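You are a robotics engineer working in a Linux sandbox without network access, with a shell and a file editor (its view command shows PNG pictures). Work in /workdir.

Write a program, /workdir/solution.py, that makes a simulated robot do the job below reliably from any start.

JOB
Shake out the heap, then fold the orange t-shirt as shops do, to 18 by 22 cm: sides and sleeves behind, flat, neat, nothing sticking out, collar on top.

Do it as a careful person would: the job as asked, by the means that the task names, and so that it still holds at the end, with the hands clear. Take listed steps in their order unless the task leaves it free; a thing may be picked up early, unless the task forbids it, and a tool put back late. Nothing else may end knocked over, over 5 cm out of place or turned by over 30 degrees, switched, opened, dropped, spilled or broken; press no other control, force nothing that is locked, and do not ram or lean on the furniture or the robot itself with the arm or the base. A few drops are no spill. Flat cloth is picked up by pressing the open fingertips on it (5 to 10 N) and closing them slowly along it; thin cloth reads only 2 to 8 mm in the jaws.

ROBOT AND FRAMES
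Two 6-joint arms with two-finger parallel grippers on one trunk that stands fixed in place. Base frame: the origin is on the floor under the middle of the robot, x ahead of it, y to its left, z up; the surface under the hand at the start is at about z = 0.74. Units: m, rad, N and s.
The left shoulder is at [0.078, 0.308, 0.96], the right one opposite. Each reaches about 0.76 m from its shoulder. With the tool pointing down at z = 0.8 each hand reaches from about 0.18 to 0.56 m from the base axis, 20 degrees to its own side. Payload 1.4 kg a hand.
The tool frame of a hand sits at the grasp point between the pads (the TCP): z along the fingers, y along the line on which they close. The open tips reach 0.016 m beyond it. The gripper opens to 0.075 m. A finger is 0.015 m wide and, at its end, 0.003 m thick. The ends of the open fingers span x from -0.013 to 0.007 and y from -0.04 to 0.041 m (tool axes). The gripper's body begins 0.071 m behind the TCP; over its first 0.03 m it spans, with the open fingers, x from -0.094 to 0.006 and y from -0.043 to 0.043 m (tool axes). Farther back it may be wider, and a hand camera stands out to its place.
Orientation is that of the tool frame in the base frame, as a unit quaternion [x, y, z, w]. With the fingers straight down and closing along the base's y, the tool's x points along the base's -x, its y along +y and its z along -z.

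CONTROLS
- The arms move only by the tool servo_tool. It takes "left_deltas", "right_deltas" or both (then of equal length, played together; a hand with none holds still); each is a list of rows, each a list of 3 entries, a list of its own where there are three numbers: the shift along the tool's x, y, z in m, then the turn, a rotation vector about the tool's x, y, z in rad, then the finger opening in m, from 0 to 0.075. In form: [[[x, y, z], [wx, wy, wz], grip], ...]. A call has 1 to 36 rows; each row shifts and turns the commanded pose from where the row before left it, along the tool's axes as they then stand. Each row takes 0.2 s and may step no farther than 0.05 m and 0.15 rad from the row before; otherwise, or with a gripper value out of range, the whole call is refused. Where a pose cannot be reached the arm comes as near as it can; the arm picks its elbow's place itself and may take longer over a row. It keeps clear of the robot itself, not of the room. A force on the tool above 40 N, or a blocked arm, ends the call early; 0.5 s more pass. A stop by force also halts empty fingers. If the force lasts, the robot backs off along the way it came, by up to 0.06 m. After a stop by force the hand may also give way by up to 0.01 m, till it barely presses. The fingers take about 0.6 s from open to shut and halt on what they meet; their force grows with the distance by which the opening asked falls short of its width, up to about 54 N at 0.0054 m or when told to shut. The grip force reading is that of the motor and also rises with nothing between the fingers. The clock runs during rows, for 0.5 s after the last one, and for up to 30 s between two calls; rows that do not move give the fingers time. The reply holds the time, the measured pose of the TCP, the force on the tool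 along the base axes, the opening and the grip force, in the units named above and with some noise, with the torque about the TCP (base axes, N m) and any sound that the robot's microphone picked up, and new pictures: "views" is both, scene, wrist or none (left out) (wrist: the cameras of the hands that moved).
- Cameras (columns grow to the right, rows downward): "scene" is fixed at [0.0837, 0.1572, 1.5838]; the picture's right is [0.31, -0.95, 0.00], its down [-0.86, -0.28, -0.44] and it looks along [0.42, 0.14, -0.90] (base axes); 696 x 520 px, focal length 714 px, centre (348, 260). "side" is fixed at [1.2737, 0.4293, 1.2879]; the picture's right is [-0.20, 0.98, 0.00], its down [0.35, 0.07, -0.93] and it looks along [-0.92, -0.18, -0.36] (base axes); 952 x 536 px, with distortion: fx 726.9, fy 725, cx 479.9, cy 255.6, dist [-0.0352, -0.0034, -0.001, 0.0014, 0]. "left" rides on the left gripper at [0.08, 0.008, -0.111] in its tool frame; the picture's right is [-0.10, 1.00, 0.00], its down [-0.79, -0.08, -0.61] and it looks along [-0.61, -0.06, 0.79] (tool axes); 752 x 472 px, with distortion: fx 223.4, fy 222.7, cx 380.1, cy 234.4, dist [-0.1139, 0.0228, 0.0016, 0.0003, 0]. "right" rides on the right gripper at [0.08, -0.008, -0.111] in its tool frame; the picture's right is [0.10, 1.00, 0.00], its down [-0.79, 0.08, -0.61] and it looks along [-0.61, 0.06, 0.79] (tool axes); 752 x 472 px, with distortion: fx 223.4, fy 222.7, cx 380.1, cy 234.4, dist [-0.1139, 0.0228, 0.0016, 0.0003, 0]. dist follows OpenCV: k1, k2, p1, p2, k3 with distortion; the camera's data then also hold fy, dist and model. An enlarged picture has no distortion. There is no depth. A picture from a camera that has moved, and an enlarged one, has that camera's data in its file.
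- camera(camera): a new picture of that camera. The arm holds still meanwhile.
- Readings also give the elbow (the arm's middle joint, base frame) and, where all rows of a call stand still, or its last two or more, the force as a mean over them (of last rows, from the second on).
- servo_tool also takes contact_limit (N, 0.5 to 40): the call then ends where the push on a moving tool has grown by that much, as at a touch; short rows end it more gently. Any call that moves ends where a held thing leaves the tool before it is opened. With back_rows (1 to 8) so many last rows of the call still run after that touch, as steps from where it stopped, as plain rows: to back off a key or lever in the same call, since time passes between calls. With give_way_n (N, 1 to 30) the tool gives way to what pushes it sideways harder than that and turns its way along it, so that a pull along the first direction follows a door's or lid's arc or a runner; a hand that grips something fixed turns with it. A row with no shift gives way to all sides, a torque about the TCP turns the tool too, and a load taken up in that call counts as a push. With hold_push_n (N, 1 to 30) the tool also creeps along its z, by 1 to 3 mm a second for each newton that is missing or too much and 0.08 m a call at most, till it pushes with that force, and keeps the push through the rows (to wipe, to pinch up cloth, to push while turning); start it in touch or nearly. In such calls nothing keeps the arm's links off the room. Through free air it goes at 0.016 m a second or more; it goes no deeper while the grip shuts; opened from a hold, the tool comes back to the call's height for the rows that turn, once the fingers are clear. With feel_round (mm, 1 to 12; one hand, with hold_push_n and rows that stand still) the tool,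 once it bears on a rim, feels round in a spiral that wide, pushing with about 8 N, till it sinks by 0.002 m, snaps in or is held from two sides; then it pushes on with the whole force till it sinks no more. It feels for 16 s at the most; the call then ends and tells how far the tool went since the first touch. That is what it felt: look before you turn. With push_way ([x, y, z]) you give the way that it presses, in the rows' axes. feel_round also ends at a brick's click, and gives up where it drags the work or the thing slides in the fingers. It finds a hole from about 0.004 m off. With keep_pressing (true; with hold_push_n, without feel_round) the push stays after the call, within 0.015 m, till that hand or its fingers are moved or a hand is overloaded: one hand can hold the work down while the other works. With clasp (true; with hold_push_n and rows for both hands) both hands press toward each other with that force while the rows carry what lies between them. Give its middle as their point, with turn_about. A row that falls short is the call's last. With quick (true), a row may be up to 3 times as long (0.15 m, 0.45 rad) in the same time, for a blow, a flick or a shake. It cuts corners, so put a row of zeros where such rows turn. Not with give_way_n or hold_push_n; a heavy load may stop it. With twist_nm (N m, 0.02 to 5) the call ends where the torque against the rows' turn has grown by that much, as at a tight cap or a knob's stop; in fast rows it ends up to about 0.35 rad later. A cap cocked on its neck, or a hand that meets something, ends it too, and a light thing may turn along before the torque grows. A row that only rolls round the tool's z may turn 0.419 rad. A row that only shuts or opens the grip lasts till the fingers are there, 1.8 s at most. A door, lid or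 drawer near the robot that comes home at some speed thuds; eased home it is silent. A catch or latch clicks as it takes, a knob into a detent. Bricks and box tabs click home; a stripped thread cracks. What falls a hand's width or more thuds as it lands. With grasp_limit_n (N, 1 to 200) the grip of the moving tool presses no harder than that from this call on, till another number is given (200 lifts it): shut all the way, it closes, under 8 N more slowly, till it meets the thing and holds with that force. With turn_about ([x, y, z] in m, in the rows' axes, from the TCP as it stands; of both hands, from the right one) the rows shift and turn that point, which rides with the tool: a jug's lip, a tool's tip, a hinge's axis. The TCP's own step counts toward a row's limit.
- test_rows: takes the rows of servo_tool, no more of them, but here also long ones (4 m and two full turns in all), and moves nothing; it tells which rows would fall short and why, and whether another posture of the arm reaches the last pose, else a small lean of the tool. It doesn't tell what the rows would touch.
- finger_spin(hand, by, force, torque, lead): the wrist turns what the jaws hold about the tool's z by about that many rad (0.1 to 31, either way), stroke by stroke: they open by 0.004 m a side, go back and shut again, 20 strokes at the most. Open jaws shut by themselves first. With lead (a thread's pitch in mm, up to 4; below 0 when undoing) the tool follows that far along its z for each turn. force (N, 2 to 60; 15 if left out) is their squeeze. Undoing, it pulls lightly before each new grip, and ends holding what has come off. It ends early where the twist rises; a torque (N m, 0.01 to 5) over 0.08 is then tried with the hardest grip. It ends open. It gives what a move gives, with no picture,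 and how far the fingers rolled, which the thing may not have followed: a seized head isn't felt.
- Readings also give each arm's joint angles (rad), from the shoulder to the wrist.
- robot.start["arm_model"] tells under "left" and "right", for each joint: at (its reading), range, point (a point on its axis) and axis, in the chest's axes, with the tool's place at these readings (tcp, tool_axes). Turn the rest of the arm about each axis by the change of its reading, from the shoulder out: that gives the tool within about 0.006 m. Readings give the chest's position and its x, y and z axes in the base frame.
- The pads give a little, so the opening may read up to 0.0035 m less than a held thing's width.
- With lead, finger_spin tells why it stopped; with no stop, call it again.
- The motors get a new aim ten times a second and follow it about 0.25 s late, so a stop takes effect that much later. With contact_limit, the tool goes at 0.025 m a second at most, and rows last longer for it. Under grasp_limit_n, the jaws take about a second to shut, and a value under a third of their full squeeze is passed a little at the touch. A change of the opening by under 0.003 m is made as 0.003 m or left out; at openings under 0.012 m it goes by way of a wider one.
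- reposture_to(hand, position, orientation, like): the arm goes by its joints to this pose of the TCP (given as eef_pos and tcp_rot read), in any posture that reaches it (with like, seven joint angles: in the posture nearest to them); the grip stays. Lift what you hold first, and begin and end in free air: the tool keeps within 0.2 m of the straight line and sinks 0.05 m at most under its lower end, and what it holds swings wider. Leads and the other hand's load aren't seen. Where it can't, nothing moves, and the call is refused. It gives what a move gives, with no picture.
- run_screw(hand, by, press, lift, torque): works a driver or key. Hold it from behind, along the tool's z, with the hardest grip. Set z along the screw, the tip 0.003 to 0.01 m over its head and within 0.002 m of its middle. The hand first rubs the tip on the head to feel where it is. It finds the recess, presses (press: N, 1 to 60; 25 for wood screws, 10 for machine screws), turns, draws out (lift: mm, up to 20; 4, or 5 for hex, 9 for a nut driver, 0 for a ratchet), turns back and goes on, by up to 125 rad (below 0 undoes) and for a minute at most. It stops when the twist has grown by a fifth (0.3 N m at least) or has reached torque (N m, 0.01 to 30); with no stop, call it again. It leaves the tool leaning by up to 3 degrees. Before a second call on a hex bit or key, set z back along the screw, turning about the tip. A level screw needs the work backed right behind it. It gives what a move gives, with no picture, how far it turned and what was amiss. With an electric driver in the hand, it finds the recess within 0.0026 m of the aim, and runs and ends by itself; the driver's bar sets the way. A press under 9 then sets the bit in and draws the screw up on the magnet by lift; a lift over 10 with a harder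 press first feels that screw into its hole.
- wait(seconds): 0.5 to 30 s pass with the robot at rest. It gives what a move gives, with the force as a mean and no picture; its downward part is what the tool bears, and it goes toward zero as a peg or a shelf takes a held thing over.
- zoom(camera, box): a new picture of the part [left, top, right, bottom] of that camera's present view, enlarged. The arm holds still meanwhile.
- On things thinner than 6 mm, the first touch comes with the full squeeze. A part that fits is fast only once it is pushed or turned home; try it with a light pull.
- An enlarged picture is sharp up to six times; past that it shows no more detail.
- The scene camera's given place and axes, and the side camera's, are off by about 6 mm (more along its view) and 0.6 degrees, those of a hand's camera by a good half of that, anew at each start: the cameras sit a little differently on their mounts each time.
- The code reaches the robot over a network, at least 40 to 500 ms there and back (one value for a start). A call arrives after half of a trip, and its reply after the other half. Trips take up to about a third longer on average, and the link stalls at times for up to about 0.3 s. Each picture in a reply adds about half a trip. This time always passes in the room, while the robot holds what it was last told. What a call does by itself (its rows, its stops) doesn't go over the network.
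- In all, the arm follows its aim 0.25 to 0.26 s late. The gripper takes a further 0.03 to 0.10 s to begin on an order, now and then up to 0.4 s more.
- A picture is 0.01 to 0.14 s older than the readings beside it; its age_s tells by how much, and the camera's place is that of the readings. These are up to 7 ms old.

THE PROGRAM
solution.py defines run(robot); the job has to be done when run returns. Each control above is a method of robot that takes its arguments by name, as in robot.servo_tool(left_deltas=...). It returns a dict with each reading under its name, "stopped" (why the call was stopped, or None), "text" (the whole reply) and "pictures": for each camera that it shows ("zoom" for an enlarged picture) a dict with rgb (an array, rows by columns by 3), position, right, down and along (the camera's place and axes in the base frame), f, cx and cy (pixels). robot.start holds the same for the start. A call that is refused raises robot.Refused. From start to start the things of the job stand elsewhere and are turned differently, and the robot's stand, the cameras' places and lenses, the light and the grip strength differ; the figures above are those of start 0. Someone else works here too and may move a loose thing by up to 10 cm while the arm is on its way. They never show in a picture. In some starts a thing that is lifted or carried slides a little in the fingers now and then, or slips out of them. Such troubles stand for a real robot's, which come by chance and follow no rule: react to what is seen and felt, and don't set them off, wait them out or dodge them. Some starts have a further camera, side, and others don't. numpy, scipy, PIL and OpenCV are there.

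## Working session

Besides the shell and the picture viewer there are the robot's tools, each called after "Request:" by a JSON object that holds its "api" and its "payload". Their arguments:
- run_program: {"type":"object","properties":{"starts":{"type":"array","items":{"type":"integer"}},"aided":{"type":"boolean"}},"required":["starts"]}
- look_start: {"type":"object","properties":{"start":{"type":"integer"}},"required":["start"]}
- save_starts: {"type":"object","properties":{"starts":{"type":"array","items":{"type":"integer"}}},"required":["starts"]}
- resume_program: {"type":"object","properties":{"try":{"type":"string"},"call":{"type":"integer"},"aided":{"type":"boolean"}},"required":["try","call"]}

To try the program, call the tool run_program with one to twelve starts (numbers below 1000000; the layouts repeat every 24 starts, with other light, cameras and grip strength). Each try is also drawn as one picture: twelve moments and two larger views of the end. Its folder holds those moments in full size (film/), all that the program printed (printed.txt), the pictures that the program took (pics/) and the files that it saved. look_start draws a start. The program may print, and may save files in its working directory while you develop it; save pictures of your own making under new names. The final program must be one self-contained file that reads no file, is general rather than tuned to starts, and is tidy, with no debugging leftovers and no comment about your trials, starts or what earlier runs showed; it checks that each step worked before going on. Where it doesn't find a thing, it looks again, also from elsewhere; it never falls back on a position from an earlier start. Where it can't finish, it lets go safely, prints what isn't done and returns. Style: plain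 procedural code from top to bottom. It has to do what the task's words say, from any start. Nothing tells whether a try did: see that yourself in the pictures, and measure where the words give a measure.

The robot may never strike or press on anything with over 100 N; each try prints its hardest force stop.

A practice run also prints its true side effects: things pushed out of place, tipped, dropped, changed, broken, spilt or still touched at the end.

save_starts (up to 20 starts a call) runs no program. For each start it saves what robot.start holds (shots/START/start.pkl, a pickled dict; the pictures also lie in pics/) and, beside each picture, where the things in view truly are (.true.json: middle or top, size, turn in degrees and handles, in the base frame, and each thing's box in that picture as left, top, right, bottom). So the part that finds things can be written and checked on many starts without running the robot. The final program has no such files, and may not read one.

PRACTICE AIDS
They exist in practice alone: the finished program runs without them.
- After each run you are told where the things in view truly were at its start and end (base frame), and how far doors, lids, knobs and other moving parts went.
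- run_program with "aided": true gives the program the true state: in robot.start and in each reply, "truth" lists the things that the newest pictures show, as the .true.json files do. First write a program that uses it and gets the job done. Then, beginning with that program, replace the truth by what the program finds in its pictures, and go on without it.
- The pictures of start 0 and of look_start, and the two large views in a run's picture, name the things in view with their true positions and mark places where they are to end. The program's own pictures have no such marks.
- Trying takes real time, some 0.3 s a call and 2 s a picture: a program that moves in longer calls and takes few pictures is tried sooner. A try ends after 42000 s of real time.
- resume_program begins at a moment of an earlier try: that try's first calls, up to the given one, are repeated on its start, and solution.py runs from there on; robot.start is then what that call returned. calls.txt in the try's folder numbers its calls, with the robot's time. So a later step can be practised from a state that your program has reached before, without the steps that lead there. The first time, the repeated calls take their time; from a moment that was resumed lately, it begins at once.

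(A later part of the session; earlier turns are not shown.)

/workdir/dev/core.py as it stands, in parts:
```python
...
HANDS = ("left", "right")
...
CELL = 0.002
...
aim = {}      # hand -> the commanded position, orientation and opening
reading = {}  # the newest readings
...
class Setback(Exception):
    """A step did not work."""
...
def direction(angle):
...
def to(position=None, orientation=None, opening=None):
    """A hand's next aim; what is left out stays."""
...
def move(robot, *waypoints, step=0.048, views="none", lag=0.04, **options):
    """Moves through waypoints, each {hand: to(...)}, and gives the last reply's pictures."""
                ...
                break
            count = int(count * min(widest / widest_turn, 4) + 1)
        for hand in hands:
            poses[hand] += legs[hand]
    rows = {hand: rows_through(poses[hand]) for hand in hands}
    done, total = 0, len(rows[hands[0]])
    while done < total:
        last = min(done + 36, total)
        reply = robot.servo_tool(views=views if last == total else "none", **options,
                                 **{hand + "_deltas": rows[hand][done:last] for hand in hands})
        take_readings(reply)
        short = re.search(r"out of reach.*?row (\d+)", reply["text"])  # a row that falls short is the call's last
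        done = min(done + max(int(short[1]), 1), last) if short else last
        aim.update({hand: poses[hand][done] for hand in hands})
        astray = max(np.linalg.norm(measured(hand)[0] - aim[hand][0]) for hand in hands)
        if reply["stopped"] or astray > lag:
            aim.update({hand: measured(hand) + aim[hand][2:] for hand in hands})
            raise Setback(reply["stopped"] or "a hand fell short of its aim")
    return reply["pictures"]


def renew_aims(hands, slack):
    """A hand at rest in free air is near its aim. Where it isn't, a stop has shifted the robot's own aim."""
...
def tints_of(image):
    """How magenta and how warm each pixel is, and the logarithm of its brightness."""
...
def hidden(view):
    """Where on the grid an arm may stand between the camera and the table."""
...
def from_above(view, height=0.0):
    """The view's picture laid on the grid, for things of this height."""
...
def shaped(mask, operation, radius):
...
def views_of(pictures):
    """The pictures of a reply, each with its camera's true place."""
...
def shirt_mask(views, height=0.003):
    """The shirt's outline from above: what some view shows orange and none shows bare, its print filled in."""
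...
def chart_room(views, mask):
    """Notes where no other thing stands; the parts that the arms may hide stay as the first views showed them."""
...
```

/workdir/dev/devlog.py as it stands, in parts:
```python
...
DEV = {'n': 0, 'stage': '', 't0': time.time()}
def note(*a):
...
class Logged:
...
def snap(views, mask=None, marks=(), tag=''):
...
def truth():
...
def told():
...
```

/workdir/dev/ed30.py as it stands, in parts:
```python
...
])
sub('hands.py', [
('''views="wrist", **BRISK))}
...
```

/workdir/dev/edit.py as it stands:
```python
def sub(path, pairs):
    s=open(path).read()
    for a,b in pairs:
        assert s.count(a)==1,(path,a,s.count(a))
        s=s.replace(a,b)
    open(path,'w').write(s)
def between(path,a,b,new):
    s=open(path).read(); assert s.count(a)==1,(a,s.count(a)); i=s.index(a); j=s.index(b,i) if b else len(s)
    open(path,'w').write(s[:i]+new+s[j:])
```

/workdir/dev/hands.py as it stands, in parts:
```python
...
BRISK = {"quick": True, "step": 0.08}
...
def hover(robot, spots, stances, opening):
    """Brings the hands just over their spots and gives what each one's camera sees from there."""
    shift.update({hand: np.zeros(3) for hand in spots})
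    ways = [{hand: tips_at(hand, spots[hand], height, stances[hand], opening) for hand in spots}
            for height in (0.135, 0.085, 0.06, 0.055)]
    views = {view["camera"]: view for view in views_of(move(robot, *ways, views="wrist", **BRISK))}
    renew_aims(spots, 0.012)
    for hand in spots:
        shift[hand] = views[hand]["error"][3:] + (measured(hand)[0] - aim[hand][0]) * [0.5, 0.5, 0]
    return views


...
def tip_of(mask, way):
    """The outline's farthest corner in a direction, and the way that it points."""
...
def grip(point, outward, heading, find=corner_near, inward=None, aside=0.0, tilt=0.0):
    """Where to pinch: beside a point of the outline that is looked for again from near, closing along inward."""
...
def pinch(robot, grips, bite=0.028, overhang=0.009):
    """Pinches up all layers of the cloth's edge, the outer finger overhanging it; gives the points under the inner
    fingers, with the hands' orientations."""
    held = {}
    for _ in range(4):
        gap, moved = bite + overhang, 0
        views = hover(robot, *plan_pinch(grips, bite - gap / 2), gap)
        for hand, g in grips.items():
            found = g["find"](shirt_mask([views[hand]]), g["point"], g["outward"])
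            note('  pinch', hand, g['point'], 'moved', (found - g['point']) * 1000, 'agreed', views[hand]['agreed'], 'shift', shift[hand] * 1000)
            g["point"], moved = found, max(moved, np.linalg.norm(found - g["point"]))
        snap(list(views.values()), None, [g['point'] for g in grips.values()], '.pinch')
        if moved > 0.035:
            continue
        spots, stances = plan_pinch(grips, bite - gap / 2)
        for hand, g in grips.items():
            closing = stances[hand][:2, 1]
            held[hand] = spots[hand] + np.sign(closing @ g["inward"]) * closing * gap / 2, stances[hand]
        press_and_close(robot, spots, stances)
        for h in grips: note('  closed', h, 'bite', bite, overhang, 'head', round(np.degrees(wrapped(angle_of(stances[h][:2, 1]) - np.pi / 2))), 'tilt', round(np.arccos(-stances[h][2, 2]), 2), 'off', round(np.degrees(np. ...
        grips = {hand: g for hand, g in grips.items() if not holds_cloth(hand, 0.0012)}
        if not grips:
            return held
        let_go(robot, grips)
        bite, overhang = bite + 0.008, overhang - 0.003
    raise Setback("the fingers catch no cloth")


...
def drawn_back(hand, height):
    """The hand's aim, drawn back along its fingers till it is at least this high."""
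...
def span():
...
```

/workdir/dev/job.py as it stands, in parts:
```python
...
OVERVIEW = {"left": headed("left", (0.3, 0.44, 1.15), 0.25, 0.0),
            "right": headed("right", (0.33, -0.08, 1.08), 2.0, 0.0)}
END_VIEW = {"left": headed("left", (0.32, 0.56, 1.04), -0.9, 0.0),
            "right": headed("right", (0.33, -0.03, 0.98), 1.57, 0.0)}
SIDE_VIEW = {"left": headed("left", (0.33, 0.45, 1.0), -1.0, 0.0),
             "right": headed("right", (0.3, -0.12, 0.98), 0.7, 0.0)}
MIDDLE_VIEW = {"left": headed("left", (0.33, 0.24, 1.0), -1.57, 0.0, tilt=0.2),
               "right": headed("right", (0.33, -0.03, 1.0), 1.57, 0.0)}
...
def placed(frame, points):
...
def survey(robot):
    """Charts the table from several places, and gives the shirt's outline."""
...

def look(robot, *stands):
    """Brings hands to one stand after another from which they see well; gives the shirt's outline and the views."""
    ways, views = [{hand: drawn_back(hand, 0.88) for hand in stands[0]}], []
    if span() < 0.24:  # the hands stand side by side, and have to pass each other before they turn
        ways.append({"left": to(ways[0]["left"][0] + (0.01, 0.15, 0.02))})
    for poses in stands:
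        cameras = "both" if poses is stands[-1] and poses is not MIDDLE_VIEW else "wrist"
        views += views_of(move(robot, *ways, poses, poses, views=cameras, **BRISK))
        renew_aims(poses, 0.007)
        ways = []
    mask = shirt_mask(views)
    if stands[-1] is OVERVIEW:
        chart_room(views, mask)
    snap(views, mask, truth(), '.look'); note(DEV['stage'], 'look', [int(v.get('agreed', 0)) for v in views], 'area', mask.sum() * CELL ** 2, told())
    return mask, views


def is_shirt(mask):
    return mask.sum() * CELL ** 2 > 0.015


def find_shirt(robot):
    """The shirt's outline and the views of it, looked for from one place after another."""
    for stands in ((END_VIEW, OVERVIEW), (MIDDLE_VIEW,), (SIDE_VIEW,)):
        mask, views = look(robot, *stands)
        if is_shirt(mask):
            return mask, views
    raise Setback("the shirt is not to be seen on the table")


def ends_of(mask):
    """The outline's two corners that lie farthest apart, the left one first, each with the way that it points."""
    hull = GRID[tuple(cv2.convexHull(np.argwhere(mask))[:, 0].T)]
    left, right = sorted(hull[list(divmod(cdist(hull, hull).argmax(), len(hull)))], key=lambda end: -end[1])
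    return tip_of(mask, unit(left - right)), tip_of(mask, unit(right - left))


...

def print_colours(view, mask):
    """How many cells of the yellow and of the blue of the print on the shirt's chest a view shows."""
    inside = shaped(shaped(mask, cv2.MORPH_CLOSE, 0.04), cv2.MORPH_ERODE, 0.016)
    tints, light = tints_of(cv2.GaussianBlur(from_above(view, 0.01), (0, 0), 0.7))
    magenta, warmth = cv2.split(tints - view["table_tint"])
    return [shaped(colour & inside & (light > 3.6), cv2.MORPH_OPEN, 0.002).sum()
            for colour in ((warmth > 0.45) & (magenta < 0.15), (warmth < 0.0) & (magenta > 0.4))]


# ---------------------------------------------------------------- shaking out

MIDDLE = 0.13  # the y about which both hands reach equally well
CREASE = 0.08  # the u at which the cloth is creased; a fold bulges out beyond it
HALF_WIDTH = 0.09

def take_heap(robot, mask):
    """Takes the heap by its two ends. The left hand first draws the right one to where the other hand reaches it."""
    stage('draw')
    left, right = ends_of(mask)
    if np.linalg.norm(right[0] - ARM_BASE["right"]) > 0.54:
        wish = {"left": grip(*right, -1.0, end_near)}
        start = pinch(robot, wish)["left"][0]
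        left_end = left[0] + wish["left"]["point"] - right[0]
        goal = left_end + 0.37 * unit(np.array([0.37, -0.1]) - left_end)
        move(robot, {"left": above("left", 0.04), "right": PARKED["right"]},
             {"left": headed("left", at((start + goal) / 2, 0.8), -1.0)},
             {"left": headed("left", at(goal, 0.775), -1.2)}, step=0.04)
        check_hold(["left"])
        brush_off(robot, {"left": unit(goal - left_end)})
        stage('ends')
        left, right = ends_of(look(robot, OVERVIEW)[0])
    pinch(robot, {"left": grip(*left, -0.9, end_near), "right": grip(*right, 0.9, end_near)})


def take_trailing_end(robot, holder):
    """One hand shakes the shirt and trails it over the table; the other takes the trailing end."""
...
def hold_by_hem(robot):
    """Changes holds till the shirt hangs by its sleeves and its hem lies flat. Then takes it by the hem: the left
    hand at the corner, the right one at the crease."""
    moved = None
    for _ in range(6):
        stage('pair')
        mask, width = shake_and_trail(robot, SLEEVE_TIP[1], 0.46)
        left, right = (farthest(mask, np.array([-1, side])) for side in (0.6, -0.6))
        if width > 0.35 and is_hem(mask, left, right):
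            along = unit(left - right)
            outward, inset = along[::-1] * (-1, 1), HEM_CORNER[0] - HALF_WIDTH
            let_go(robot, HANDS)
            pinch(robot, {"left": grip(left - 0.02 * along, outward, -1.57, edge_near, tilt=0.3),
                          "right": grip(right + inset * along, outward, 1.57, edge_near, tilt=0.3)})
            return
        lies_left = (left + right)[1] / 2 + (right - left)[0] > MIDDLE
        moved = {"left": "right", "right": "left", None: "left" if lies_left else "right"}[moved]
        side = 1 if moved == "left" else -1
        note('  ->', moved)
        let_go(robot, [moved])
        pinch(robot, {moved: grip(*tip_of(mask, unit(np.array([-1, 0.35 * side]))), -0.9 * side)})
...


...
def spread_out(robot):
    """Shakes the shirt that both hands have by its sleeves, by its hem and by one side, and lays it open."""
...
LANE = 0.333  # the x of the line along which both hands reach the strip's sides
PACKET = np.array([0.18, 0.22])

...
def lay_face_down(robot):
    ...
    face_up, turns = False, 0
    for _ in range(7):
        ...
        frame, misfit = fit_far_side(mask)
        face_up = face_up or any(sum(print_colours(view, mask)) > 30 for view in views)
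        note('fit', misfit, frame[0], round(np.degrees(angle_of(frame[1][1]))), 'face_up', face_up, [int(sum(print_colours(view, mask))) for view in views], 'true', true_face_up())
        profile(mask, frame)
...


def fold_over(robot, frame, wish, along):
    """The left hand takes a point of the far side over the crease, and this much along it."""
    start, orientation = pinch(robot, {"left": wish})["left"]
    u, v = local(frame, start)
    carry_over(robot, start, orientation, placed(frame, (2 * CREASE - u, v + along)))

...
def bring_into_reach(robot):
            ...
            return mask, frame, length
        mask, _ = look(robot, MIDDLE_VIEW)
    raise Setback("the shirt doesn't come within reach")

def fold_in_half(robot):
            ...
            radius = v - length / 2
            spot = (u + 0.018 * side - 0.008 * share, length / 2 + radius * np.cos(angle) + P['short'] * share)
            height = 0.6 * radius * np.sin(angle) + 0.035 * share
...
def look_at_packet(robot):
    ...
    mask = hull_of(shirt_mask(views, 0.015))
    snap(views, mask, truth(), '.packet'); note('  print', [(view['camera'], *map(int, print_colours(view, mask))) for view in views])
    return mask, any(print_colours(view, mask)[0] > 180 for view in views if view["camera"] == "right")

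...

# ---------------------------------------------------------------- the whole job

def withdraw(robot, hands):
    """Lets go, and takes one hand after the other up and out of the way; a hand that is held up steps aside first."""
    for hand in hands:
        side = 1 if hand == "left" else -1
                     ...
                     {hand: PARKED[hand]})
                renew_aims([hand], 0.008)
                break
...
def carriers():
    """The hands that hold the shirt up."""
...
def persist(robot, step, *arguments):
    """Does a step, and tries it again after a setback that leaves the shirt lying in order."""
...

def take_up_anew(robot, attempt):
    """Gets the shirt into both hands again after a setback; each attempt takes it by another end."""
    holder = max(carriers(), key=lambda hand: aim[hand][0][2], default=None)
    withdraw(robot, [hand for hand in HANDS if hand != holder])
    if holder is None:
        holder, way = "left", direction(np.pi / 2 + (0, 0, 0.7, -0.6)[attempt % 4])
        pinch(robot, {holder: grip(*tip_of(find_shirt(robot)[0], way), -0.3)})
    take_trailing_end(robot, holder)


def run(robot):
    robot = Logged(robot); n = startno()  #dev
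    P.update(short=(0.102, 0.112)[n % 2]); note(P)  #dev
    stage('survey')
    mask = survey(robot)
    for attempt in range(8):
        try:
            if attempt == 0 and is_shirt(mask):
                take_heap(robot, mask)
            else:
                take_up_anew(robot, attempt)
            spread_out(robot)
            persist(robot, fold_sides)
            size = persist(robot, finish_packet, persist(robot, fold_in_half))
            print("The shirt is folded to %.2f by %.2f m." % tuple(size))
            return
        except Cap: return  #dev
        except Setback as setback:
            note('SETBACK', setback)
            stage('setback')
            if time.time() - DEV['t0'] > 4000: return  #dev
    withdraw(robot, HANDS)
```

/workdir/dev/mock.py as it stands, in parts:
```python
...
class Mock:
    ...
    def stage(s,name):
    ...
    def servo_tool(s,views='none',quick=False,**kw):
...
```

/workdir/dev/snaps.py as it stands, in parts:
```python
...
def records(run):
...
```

View /workdir/view/a.png

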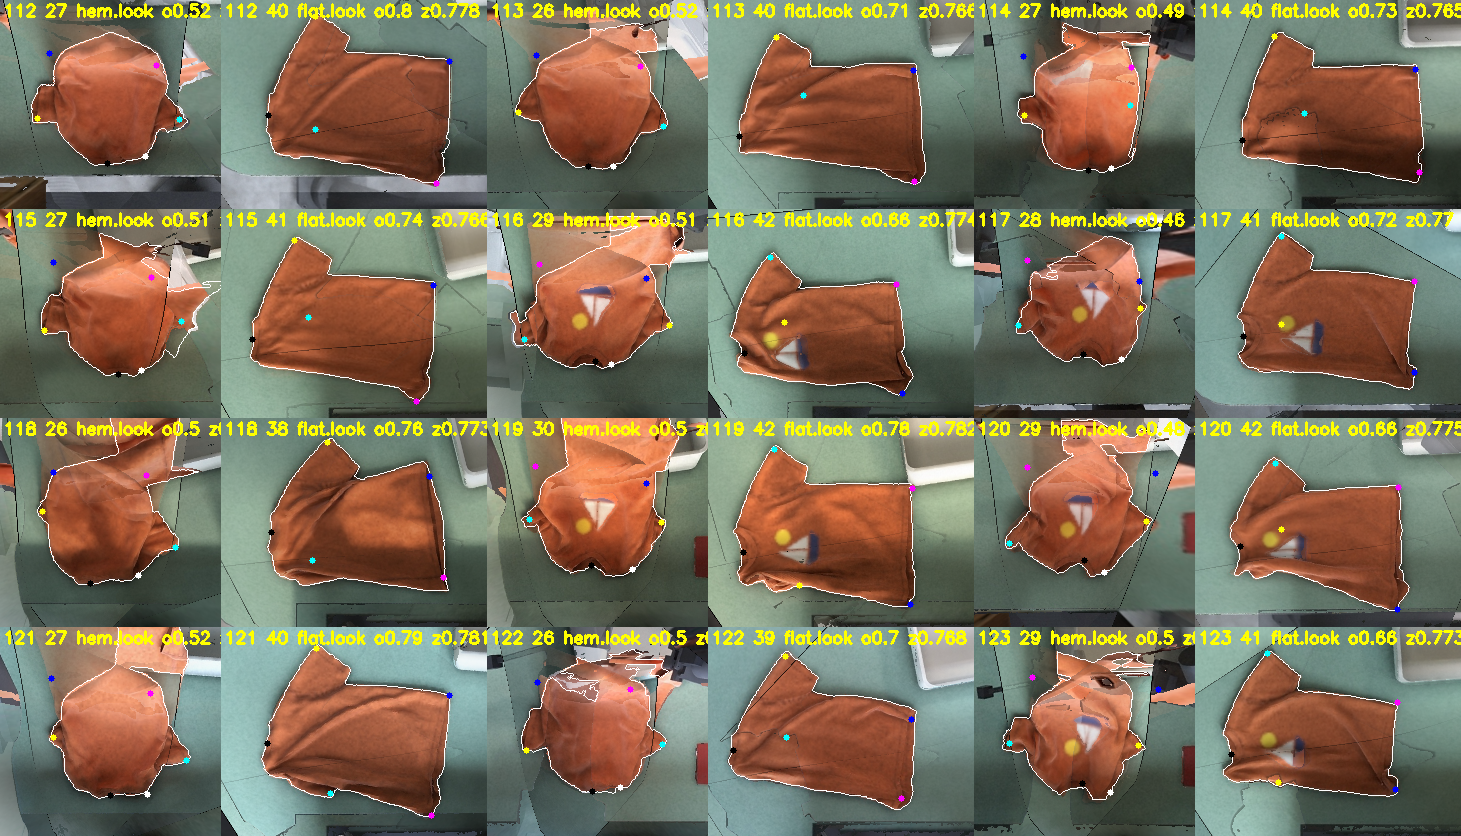

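```bash
cd /workdir/dev; grep -h RENEW /workdir/runs/031_*/log.txt | head -40; cat > sag.py <<'E'
import glob,pickle,numpy as np
from snaps import records
from scipy.spatial.transform import Rotation
rows={}
for run in sorted(glob.glob('/workdir/runs/031_start*')):
    L=open(run+'/log.txt').read().split('\n'); first=min([int(l[1:].split()[0]) for l in L if 'RENEW' in l or 'SHORT' in l or 'STOP' in l]+[999])
    for r in records(run):
        if r['n']>=first: break
        if r['tag'].endswith('.look') and not r['tag'].startswith(('pair','hem')) or r['tag'].endswith('.pinch'):
            for h in ('left','right'):
                if r['tag'].endswith('.pinch') and h not in [v['camera'] for v in r['views']]: continue
                rows.setdefault((r['tag'].split('.')[1],h),[]).append(np.r_[r['hands'][h][0]-r['aim'][h][0],Rotation.from_matrix(r['hands'][h][1].T@r['aim'][h][1]).magnitude()])
np.set_printoptions(precision=4,suppress=True)
for k,v in rows.items(): v=np.array(v); print(k,len(v),'mean',v.mean(0),'sd',v.std(0),'max',np.linalg.norm(v[:,:3],axis=1).max(),v[:,3].max())
E
python sag.py
```

```text
[39 t88.3]   RENEW right [ 0.    -0.007 -0.013] 0.0525
[41 t92.7]   RENEW right [-0.003 -0.003  0.014] 0.0177
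[49 t115.9]   RENEW right [ 0.001  0.004 -0.01 ] 0.0245
[61 t145.8]   RENEW right [-0.005 -0.015 -0.007] 0.0573
[72 t174.5]   RENEW right [-0.004 -0.012 -0.009] 0.0565
[74 t178.9]   RENEW right [-0.001  0.004  0.012] 0.0194
[82 t201.8]   RENEW right [-0.001  0.007 -0.012] 0.0205
[88 t221.0]   RENEW right [ 0.003 -0.007  0.008] 0.0128
[59 t153.0]   RENEW left [-0.003  0.001 -0.007] 0.0103
[65 t169.8]   RENEW left [ 0.005 -0.003  0.008] 0.0167
[49 t117.3]   RENEW right [-0.006  0.002 -0.006] 0.0029
[60 t143.1]   RENEW right [ 0.007 -0.002  0.003] 0.0102
[67 t159.8]   RENEW right [-0.006  0.004  0.003] 0.0091
[85 t202.4]   RENEW left [ 0.005 -0.004 -0.004] 0.0089
[85 t202.4]   RENEW right [ 0.003 -0.01  -0.002] 0.0088
[65 t162.5]   RENEW left [-0.001  0.006 -0.004] 0.006
[66 t165.3]   RENEW left [ 0.006 -0.007  0.009] 0.0119
[71 t176.4]   RENEW left [-0.     0.003 -0.006] 0.007
[7 t23.4]   RENEW left [ 0.005 -0.005  0.002] 0.0098
[32 t75.9]   RENEW left [0.016 0.002 0.004] 0.0109
[41 t103.2]   RENEW right [0.008 0.011 0.002] 0.024
[42 t105.4]   RENEW right [-0.005 -0.005  0.001] 0.0258
[53 t136.4]   RENEW right [-0.005 -0.016 -0.018] 0.0657
[59 t152.3]   RENEW left [-0.008 -0.004 -0.004] 0.0145
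[70 t186.0]   RENEW right [-0.003 -0.004 -0.006] 0.0041
[71 t188.2]   RENEW left [0.002 0.007 0.003] 0.0071
[76 t201.9]   RENEW right [0.007 0.008 0.007] 0.032
[86 t234.3]   RENEW left [ 0.001 -0.007 -0.006] 0.0139
[87 t236.4]   RENEW left [-0.001  0.005  0.007] 0.0126
[93 t252.4]   RENEW left [ 0.001 -0.    -0.008] 0.0011
[51 t126.5]   RENEW right [ 0.003 -0.002 -0.007] 0.0087
[57 t142.7]   RENEW right [-0.002 -0.     0.007] 0.0105
[63 t161.6]   RENEW left [-0.002 -0.005 -0.004] 0.0026
[76 t194.1]   RENEW left [ 0.004  0.007 -0.001] 0.0079
('pinch', 'left') 84 mean [0.0018 0.0003 0.0028 0.0096] sd [0.0012 0.0014 0.0013 0.0029] max 0.006137093883114883 0.016771277124786505
('look', 'left') 60 mean [ 0.0002  0.0007 -0.0019  0.0067] sd [0.0016 0.002  0.0017 0.0034] max 0.006821290200541181 0.015218617357746923
('look', 'right') 60 mean [ 0.      0.0002 -0.0002  0.006 ] sd [0.0012 0.0019 0.0014 0.0023] max 0.006403124237432801 0.011636002080427817
('pinch', 'right') 49 mean [0.0011 0.0014 0.0052 0.0122] sd [0.0017 0.0013 0.0016 0.0032] max 0.010741231360510431 0.018551773194076495
```

```bash
cd /workdir/dev; for f in core hands job; do cp $f.py ${f}31.py; done; cat > e32.py <<'E'
from edit import *
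sub('core.py',[
('''        reply = robot.servo_tool(views=views if last == total else "none", **options,
                                 **{hand + "_deltas": rows[hand][done:last] for hand in hands})
''','''        try:
            reply = robot.servo_tool(views=views if last == total else "none", **options,
                                     **{hand + "_deltas": rows[hand][done:last] for hand in hands})
        except robot.Refused as refusal:
            raise Setback("a move was refused: %s" % refusal)
'''),
])
sub('hands.py',[('renew_aims(spots, 0.012)','renew_aims(spots, 0.016)')])
between('job.py','def look(robot, *stands):','def is_shirt','''def look(robot, *stands):
    """Brings hands to one stand after another from which they see well; gives the shirt's outline and the views."""
    ways, views = [{hand: drawn_back(hand, 0.88) for hand in stands[0]}], []
    if span() < 0.24:  # the hands stand side by side, and have to pass each other before they turn
        ways.append({"left": to(ways[0]["left"][0] + (0.01, 0.15, 0.02))})
    for poses in stands:
        cameras = "both" if poses is stands[-1] and poses is not MIDDLE_VIEW else "wrist"
        views += views_of(move(robot, *ways, poses, poses, views=cameras, **BRISK))
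        ways = []
    renew_aims(stands[-1], 0.011)
    mask = shirt_mask(views)
    if stands[-1] is OVERVIEW:
        chart_room(views, mask)
    snap(views, mask, truth(), '.look'); note(DEV['stage'], 'look', [int(v.get('agreed', 0)) for v in views], 'area', mask.sum() * CELL ** 2, told())
    return mask, views


''')
between('job.py','def find_shirt(robot):','def ends_of','''def find_shirt(robot, *first_stands):
    """The shirt's outline and the views of it, looked for from one place after another."""
    for stands in (first_stands or (END_VIEW, OVERVIEW), (SIDE_VIEW,), (MIDDLE_VIEW,), (END_VIEW, OVERVIEW)):
        mask, views = look(robot, *stands)
        if is_shirt(mask):
            return mask, views
    raise Setback("the shirt is not to be seen on the table")


''')
between('job.py','def print_colours(view, mask):','# ---------------------------------------------------------------- shaking out','''def print_colours(view, mask):
    """Where a view shows the yellow and the blue of the print on the shirt's chest."""
    inside = shaped(shaped(mask, cv2.MORPH_CLOSE, 0.04), cv2.MORPH_ERODE, 0.016)
    tints, light = tints_of(cv2.GaussianBlur(from_above(view, 0.01), (0, 0), 0.7))
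    magenta, warmth = cv2.split(tints - view["table_tint"])
    return np.array([shaped(colour & inside & (light > 3.6), cv2.MORPH_OPEN, 0.002)
                     for colour in ((warmth > 0.45) & (magenta < 0.15), (warmth < 0.0) & (magenta > 0.4))])


def shows_chest(views, mask):
    return any((print_colours(view, mask) & ~hidden(view)).sum() > 30 for view in views)


''')
sub('job.py',[
('left, right = ends_of(look(robot, OVERVIEW)[0])','left, right = ends_of(find_shirt(robot, OVERVIEW)[0])'),
('''    for _ in range(6):
        stage('pair')''','''    for _ in range(4):
        stage('pair')'''),
('face_up = face_up or any(sum(print_colours(view, mask)) > 30 for view in views)','face_up = face_up or shows_chest(views, mask)'),
("[int(sum(print_colours(view, mask))) for view in views]","[int((print_colours(view, mask) & ~hidden(view)).sum()) for view in views]"),
('''    """The left hand takes a point of the far side over the crease, and this much along it."""''','''    """The left hand takes a point of the far side over its crease, and this much along it."""'''),
('placed(frame, (2 * CREASE - u, v + along))','placed(frame, (2 * FAR_CREASE - u, v + along))'),
('''PACKET = np.array([0.18, 0.22])''','''FAR_CREASE = 0.072  # the far side is folded over the near one, and bulges out more
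PACKET = np.array([0.18, 0.22])'''),
('        mask, _ = look(robot, MIDDLE_VIEW)\n    raise Setback("the shirt doesn\'t come within','        mask, _ = find_shirt(robot, MIDDLE_VIEW)\n    raise Setback("the shirt doesn\'t come within'),
("P['short'] * share","0.11 * share"),
("[(view['camera'], *map(int, print_colours(view, mask))) for view in views]","[(view['camera'], *map(int, print_colours(view, mask).sum((1, 2)))) for view in views]"),
("print_colours(view, mask)[0] > 180","print_colours(view, mask)[0].sum() > 180"),
("renew_aims([hand], 0.008)","renew_aims([hand], 0.011)"),
])
between('job.py','def take_up_anew(robot, attempt):',None,'''def take_up_anew(robot, attempt):
    """Gets the shirt into both hands again after a setback, if it can by the far sleeve, or else by another end."""
    holder = max(carriers(), key=lambda hand: aim[hand][0][2], default=None)
    withdraw(robot, [hand for hand in HANDS if hand != holder])
    if holder is None:
        holder, way = "left", direction((1.6, 0.5, 0.5, 1.0, 2.2)[attempt % 5])
        pinch(robot, {holder: grip(*tip_of(find_shirt(robot)[0], way), -0.3)})
    take_trailing_end(robot, holder)


def run(robot):
    robot = Logged(robot)  #dev
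    stage('survey')
    mask = survey(robot)
    for attempt in range(12):
        try:
            undone = "shaking the shirt out and folding it"
            if attempt == 0 and is_shirt(mask):
                take_heap(robot, mask)
            else:
                take_up_anew(robot, attempt)
            spread_out(robot)
            undone = "folding the shirt"
            persist(robot, fold_sides)
            size = persist(robot, finish_packet, persist(robot, fold_in_half))
            print("The shirt is shaken out and folded to %.2f by %.2f m." % tuple(size))
            return
        except Cap: return  #dev
        except Setback as setback:
            note('SETBACK', setback)
            stage('setback')
            trouble = str(setback)
            if reading["t"] > 330: return  #dev
            if reading["t"] > PATIENCE:
                break
    withdraw(robot, HANDS)
    print("Not done: %s, for %s." % (undone, trouble))
''')
sub('job.py',[('''# ---------------------------------------------------------------- the whole job
''','''# ---------------------------------------------------------------- the whole job

PATIENCE = 750  # s, after which no new attempt is begun

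''')])
E
python e32.py; cat core.py hands.py job.py devlog.py > ../solution.py; cat mock.py; for k in 1 2; do python mock.py $k 2>&1 | tail -4; done
```

```text
import sys,os,pickle,shutil,numpy as np,cv2,time
from scipy.spatial.transform import Rotation as Rot
sys.path.insert(0,'/workdir/dev'); import lib0
S=pickle.load(open('/workdir/shots/0/start.pkl','rb'))
rng=np.random.default_rng(0)
tex=cv2.GaussianBlur(rng.normal(size=(1500,1800)).astype(np.float32),(0,0),2.5); tex/=tex.std()
GROUND=np.clip(np.array([125,155,140])*(1+0.03*tex[...,None]),0,255).astype(np.uint8)
def gp(p): return np.round((np.array(p)[...,::-1]+[0.6,0.3])*1000).astype(np.int32)
XB,YB,YE=map(float,os.environ.get('BASIN','0.49,0.15,0.8').split(','))
cv2.fillPoly(GROUND,[gp([[XB,YB],[XB+.24,YB],[XB+.24,YB-.31],[XB,YB-.31]])],(240,240,240))
GROUND[:400]=60; GROUND[:,int((YE+0.6)*1000):]=60
half=np.array([[0.15,0],[0.15,0.275],[0.18,0.25],[0.24,0.322],[0.053,0.44],[0.0,0.425]])
OUT=np.vstack([half,half[-2::-1]*[-1,1]])
class Mock:
    class Refused(Exception): pass
    def __init__(s,G):
        s.G=G; s.pose={h:[np.array(S[h+'_eef_pos']),Rot.from_quat(S[h+'_tcp_rot']).as_matrix(),0.075] for h in ('left','right')}; s.t=0; s.rays={}; s.sides=0; s.poses=[]
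        s.frame=None; s.stage('survey'); s.start=s.reply(['left','right','scene'])
    def show(s,poly): s.im=GROUND.copy(); cv2.fillPoly(s.im,[gp(poly)],(220,120,70))
    def stage(s,name):
        s.name=name; s.later=None; G=s.G
        if name=='survey': s.show([[.3,.52],[.42,.47],[.47,.38],[.44,.31],[.32,.34]])
        if name=='ends': s.show([[.3,.52],[.42,.47],[.45,.36],[.38,.2],[.34,.13],[.31,.2],[.28,.35]])
        if name=='tail2': s.show([[.33,.34],[.4,.2],[.31,-.0],[.26,.2]] if s.pose['left'][0][2]>1.2 else [[.33,.28],[.4,.1],[.31,-.1],[.26,.1]])
        if name=='pair': s.show([[.26,.28],[.43,.28],[.43,-.02],[.26,-.02]])
        if name=='hem':
            s.show(G['placed'](G['frame_at']((0.72,0.11),np.pi),np.clip(OUT,[-1,.25],[1,1])))
        near=np.clip(OUT,[-.09,0],[1,1]); near[7]=[-.09,.417]; near[8]=[-.09,.3]
        strip=np.array([[.09,0],[.09,.417],[.053,.44],[0,.425],[-.053,.44],[-.09,.417],[-.09,0]])
        if name=='long': s.turns=0
        if name=='turn': s.turns+=1
        if name=='flat':
            s.frame=G['lay_place'](0.32,(0.08,0)) if s.turns<1 else G['lay_place'](0.31,(0.08,0)) if s.turns<2 else G['lay_place'](0.33,(-0.08,0))
            if os.environ.get('FAR') and s.turns==0 and not hasattr(s,'far'): s.far=1; s.frame=G['frame_at']((0.32,0.24),np.pi/2)
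            s.show(G['placed'](s.frame,near))
            if s.turns==1: cv2.fillPoly(s.im,[gp(G['placed'](s.frame,[[-.03,.2],[.03,.2],[.03,.23],[-.03,.23]]))],(230,210,70))
        if name=='far': s.later=strip.copy(); s.later[0]=[.155,0]; s.later=np.insert(s.later,1,[[.155,.1],[.09,.26]],0)
        if name=='tuck': s.later=strip
        if name=='drag': s.frame=G['frame_at']((0.328,-0.135),np.pi/2+float(os.environ.get('SKEW',0))); s.later=strip
        if name=='nudge' and s.frame[0][1]<0: s.frame=G['frame_at']((0.328,-0.135),np.pi/2); s.later=strip
        if name=='strip' and s.later is None: s.show(G['placed'](s.frame,strip))
        if name=='half': s.later=np.minimum(strip,[1,.2])
        if name=='end':
            s.later=None; s.show(G['placed'](s.frame,np.minimum(strip,[1,.22]))); cv2.fillPoly(s.im,[gp(G['placed'](s.frame,[[-.05,.1],[-.01,.1],[-.01,.14],[-.05,.14]]))],(230,210,70))
    def pic(s,c):
        d=dict(S['pictures'][c]); H,W=d['rgb'].shape[:2]; A=np.array([d[k] for k in ('right','down','along')]).T; C=np.array(d['position'])
        if c!='scene':
            R0=Rot.from_quat(S[c+'_tcp_rot']).as_matrix(); T=s.pose[c][1]@R0.T; A=T@A; C=s.pose[c][0]+T@(C-S[c+'_eef_pos'])
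        if c not in s.rays:
            uv=np.stack(np.meshgrid(np.arange(W),np.arange(H)),-1).reshape(-1,1,2)+0.5
            K=np.array([[d['f'],0,d['cx']],[0,d.get('fy',d['f']),d['cy']],[0,0,1]])
            xy=cv2.undistortPointsIter(uv,K,np.array(d.get('dist',np.zeros(5)),float),None,None,(1,30,0)).reshape(H,W,2); s.rays[c]=np.dstack([xy,np.ones((H,W))])
        v=s.rays[c]@A.T; k=(0.74-C[2])/np.minimum(v[...,2],-1e-3); g=C[:2]+v[...,:2]*k[...,None]
        d['rgb']=cv2.remap(s.im,((g[...,::-1]+[0.6,0.3])*1000).astype(np.float32),None,cv2.INTER_LINEAR)
        d['position']=C; d['right'],d['down'],d['along']=A.T; return d
    def reply(s,cams):
        if len(cams)>1 and s.pose['left'][2]==0 and s.pose['left'][0][2]>0.95 and getattr(s,'later',None) is not None: s.show(s.G['placed'](s.frame,s.later))
        r={'t':round(s.t,1),'stopped':None,'text':'','pictures':{c:s.pic(c) for c in cams}}
        for h,(p,R,g) in s.pose.items():
            r.update({h+'_eef_pos':list(p),h+'_tcp_rot':Rot.from_matrix(R).as_quat(),h+'_width':0 if getattr(s,'empty',None)==h else max(g,0.004),h+'_finger_force':50.,h+'_elbow':[0.1,0.3 if h=='left' else -0.3,1.2],h+'_ft_force':[0,0,0]})
        l,rr=np.array(r['left_eef_pos']),np.array(r['right_eef_pos']); d=l-rr; L=np.linalg.norm(d); taut={'long':0.41,'pair':0.47,'hem':0.225,'turn':0.405}.get(s.name,9)
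        if L>taut and l[2]>1: r['left_eef_pos']=l-d/L*min(L-taut,0.02)
        c=np.zeros((5,3))
        if s.name=='pair': c[:4]=[[.26,.21,.74],[.26,-.09,.74],rr,l]
        r['truth']=[dict(name='shirt',own_corners=c[:4].tolist(),neck=c[4].tolist(),lies_open=0.9,top_z=0.75)]
        return r
    def servo_tool(s,views='none',quick=False,**kw):
        hands=[h for h in s.pose if h+'_deltas' in kw]; assert len({len(kw[h+'_deltas']) for h in hands})==1
        rows=kw[hands[0]+'_deltas']; assert 1<=len(rows)<=36
        for k in range(len(rows)):
            for h in hands:
                d,w,g=kw[h+'_deltas'][k]
                assert np.linalg.norm(d)<=0.05*(1+2*quick) and np.linalg.norm(w)<=0.15*(1+2*quick) and 0<=g<=0.075,(d,w,g)
                p,R,_=s.pose[h]; s.pose[h]=[p+R@d,R@Rot.from_rotvec(w).as_matrix(),g]
                m,q=lib0.ik(h,*s.pose[h][:2]); hull=s.pose[h][0]+s.G['HULL']@s.pose[h][1].T
                if m<0: print('UNREACHABLE',s.name,round(s.t,1),h,s.pose[h][0],round(m,2),q)
                if np.all(hull<[0.15,0.45,0.87],1).any() or hull[:,2].min()<0.745: print('HULL',s.name,round(s.t,1),h,s.pose[h][0],hull[:,2].min())
            H=[s.pose[h][0]+np.vstack([s.G['HULL'],[0,0,0]])@s.pose[h][1].T for h in s.pose]; gap=np.linalg.norm(H[0][:,None]-H[1],axis=2).min()
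            if gap<(0.015 if s.name in ('drag','half','end','unroll') else 0.045): print('CLOSE',s.name,round(s.t,1),round(gap,3))
        s.poses.append((s.name,{h:list(p) for h,p in s.pose.items()}))
        s.t+=0.2*len(rows)+0.7
        if os.environ.get('SLIP','').startswith(s.name+':') and quick and len(rows)>6 and s.pose['left'][0][2]>1 and not hasattr(s,'slipped'): s.slipped=s.empty=os.environ['SLIP'].split(':')[1]
        if getattr(s,'empty',None) and s.pose[s.empty][2]>0: s.empty=None
        return s.reply({'none':[],'wrist':hands,'both':hands+['scene'],'scene':['scene']}[views])
    def test_rows(s,**kw): return {'text':'every row is in reach'}
    def zoom(s,camera,box): return {'pictures':{'zoom':s.pic('scene')}}
    def camera(s,camera): return {'pictures':{camera:s.pic(camera)}}
    def wait(s,seconds): s.t+=seconds; return s.reply([])
if __name__=='__main__':
  for n in sys.argv[1:]:
    d=f'/tmp/000_start{n}'; shutil.rmtree(d,ignore_errors=True); os.makedirs(d); os.chdir(d)
    G={}; exec(compile(open('/workdir/solution.py').read(),'/workdir/solution.py','exec'),G); m=Mock(G); G['DEV']['mock']=m; G['run'](m); print(n,'time',m.t); os.system('grep SETBACK log.txt')
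    pickle.dump(m.poses,open('poses.pkl','wb'))
The shirt is shaken out and folded to 0.17 by 0.21 m.
1 time 180.29999999999995
The shirt is shaken out and folded to 0.17 by 0.21 m.
2 time 180.29999999999995
```

```bash
cd /workdir/dev; SLIP=turn:left python mock.py 3 2>&1 | tail -5; BASIN=0.44,0.24,0.8 python mock.py 4 2>&1 | tail -5; SKEW=0.12 FAR=1 python mock.py 5 2>&1 | tail -5
```

```text
[44 t88.8] SETBACK the left hand holds no cloth
The shirt is shaken out and folded to 0.17 by 0.21 m.
3 time 264.3
CLOSE drag 152.4 0.013
The shirt is shaken out and folded to 0.17 by 0.21 m.
4 time 180.49999999999994
The shirt is shaken out and folded to 0.17 by 0.21 m.
5 time 200.39999999999992
```

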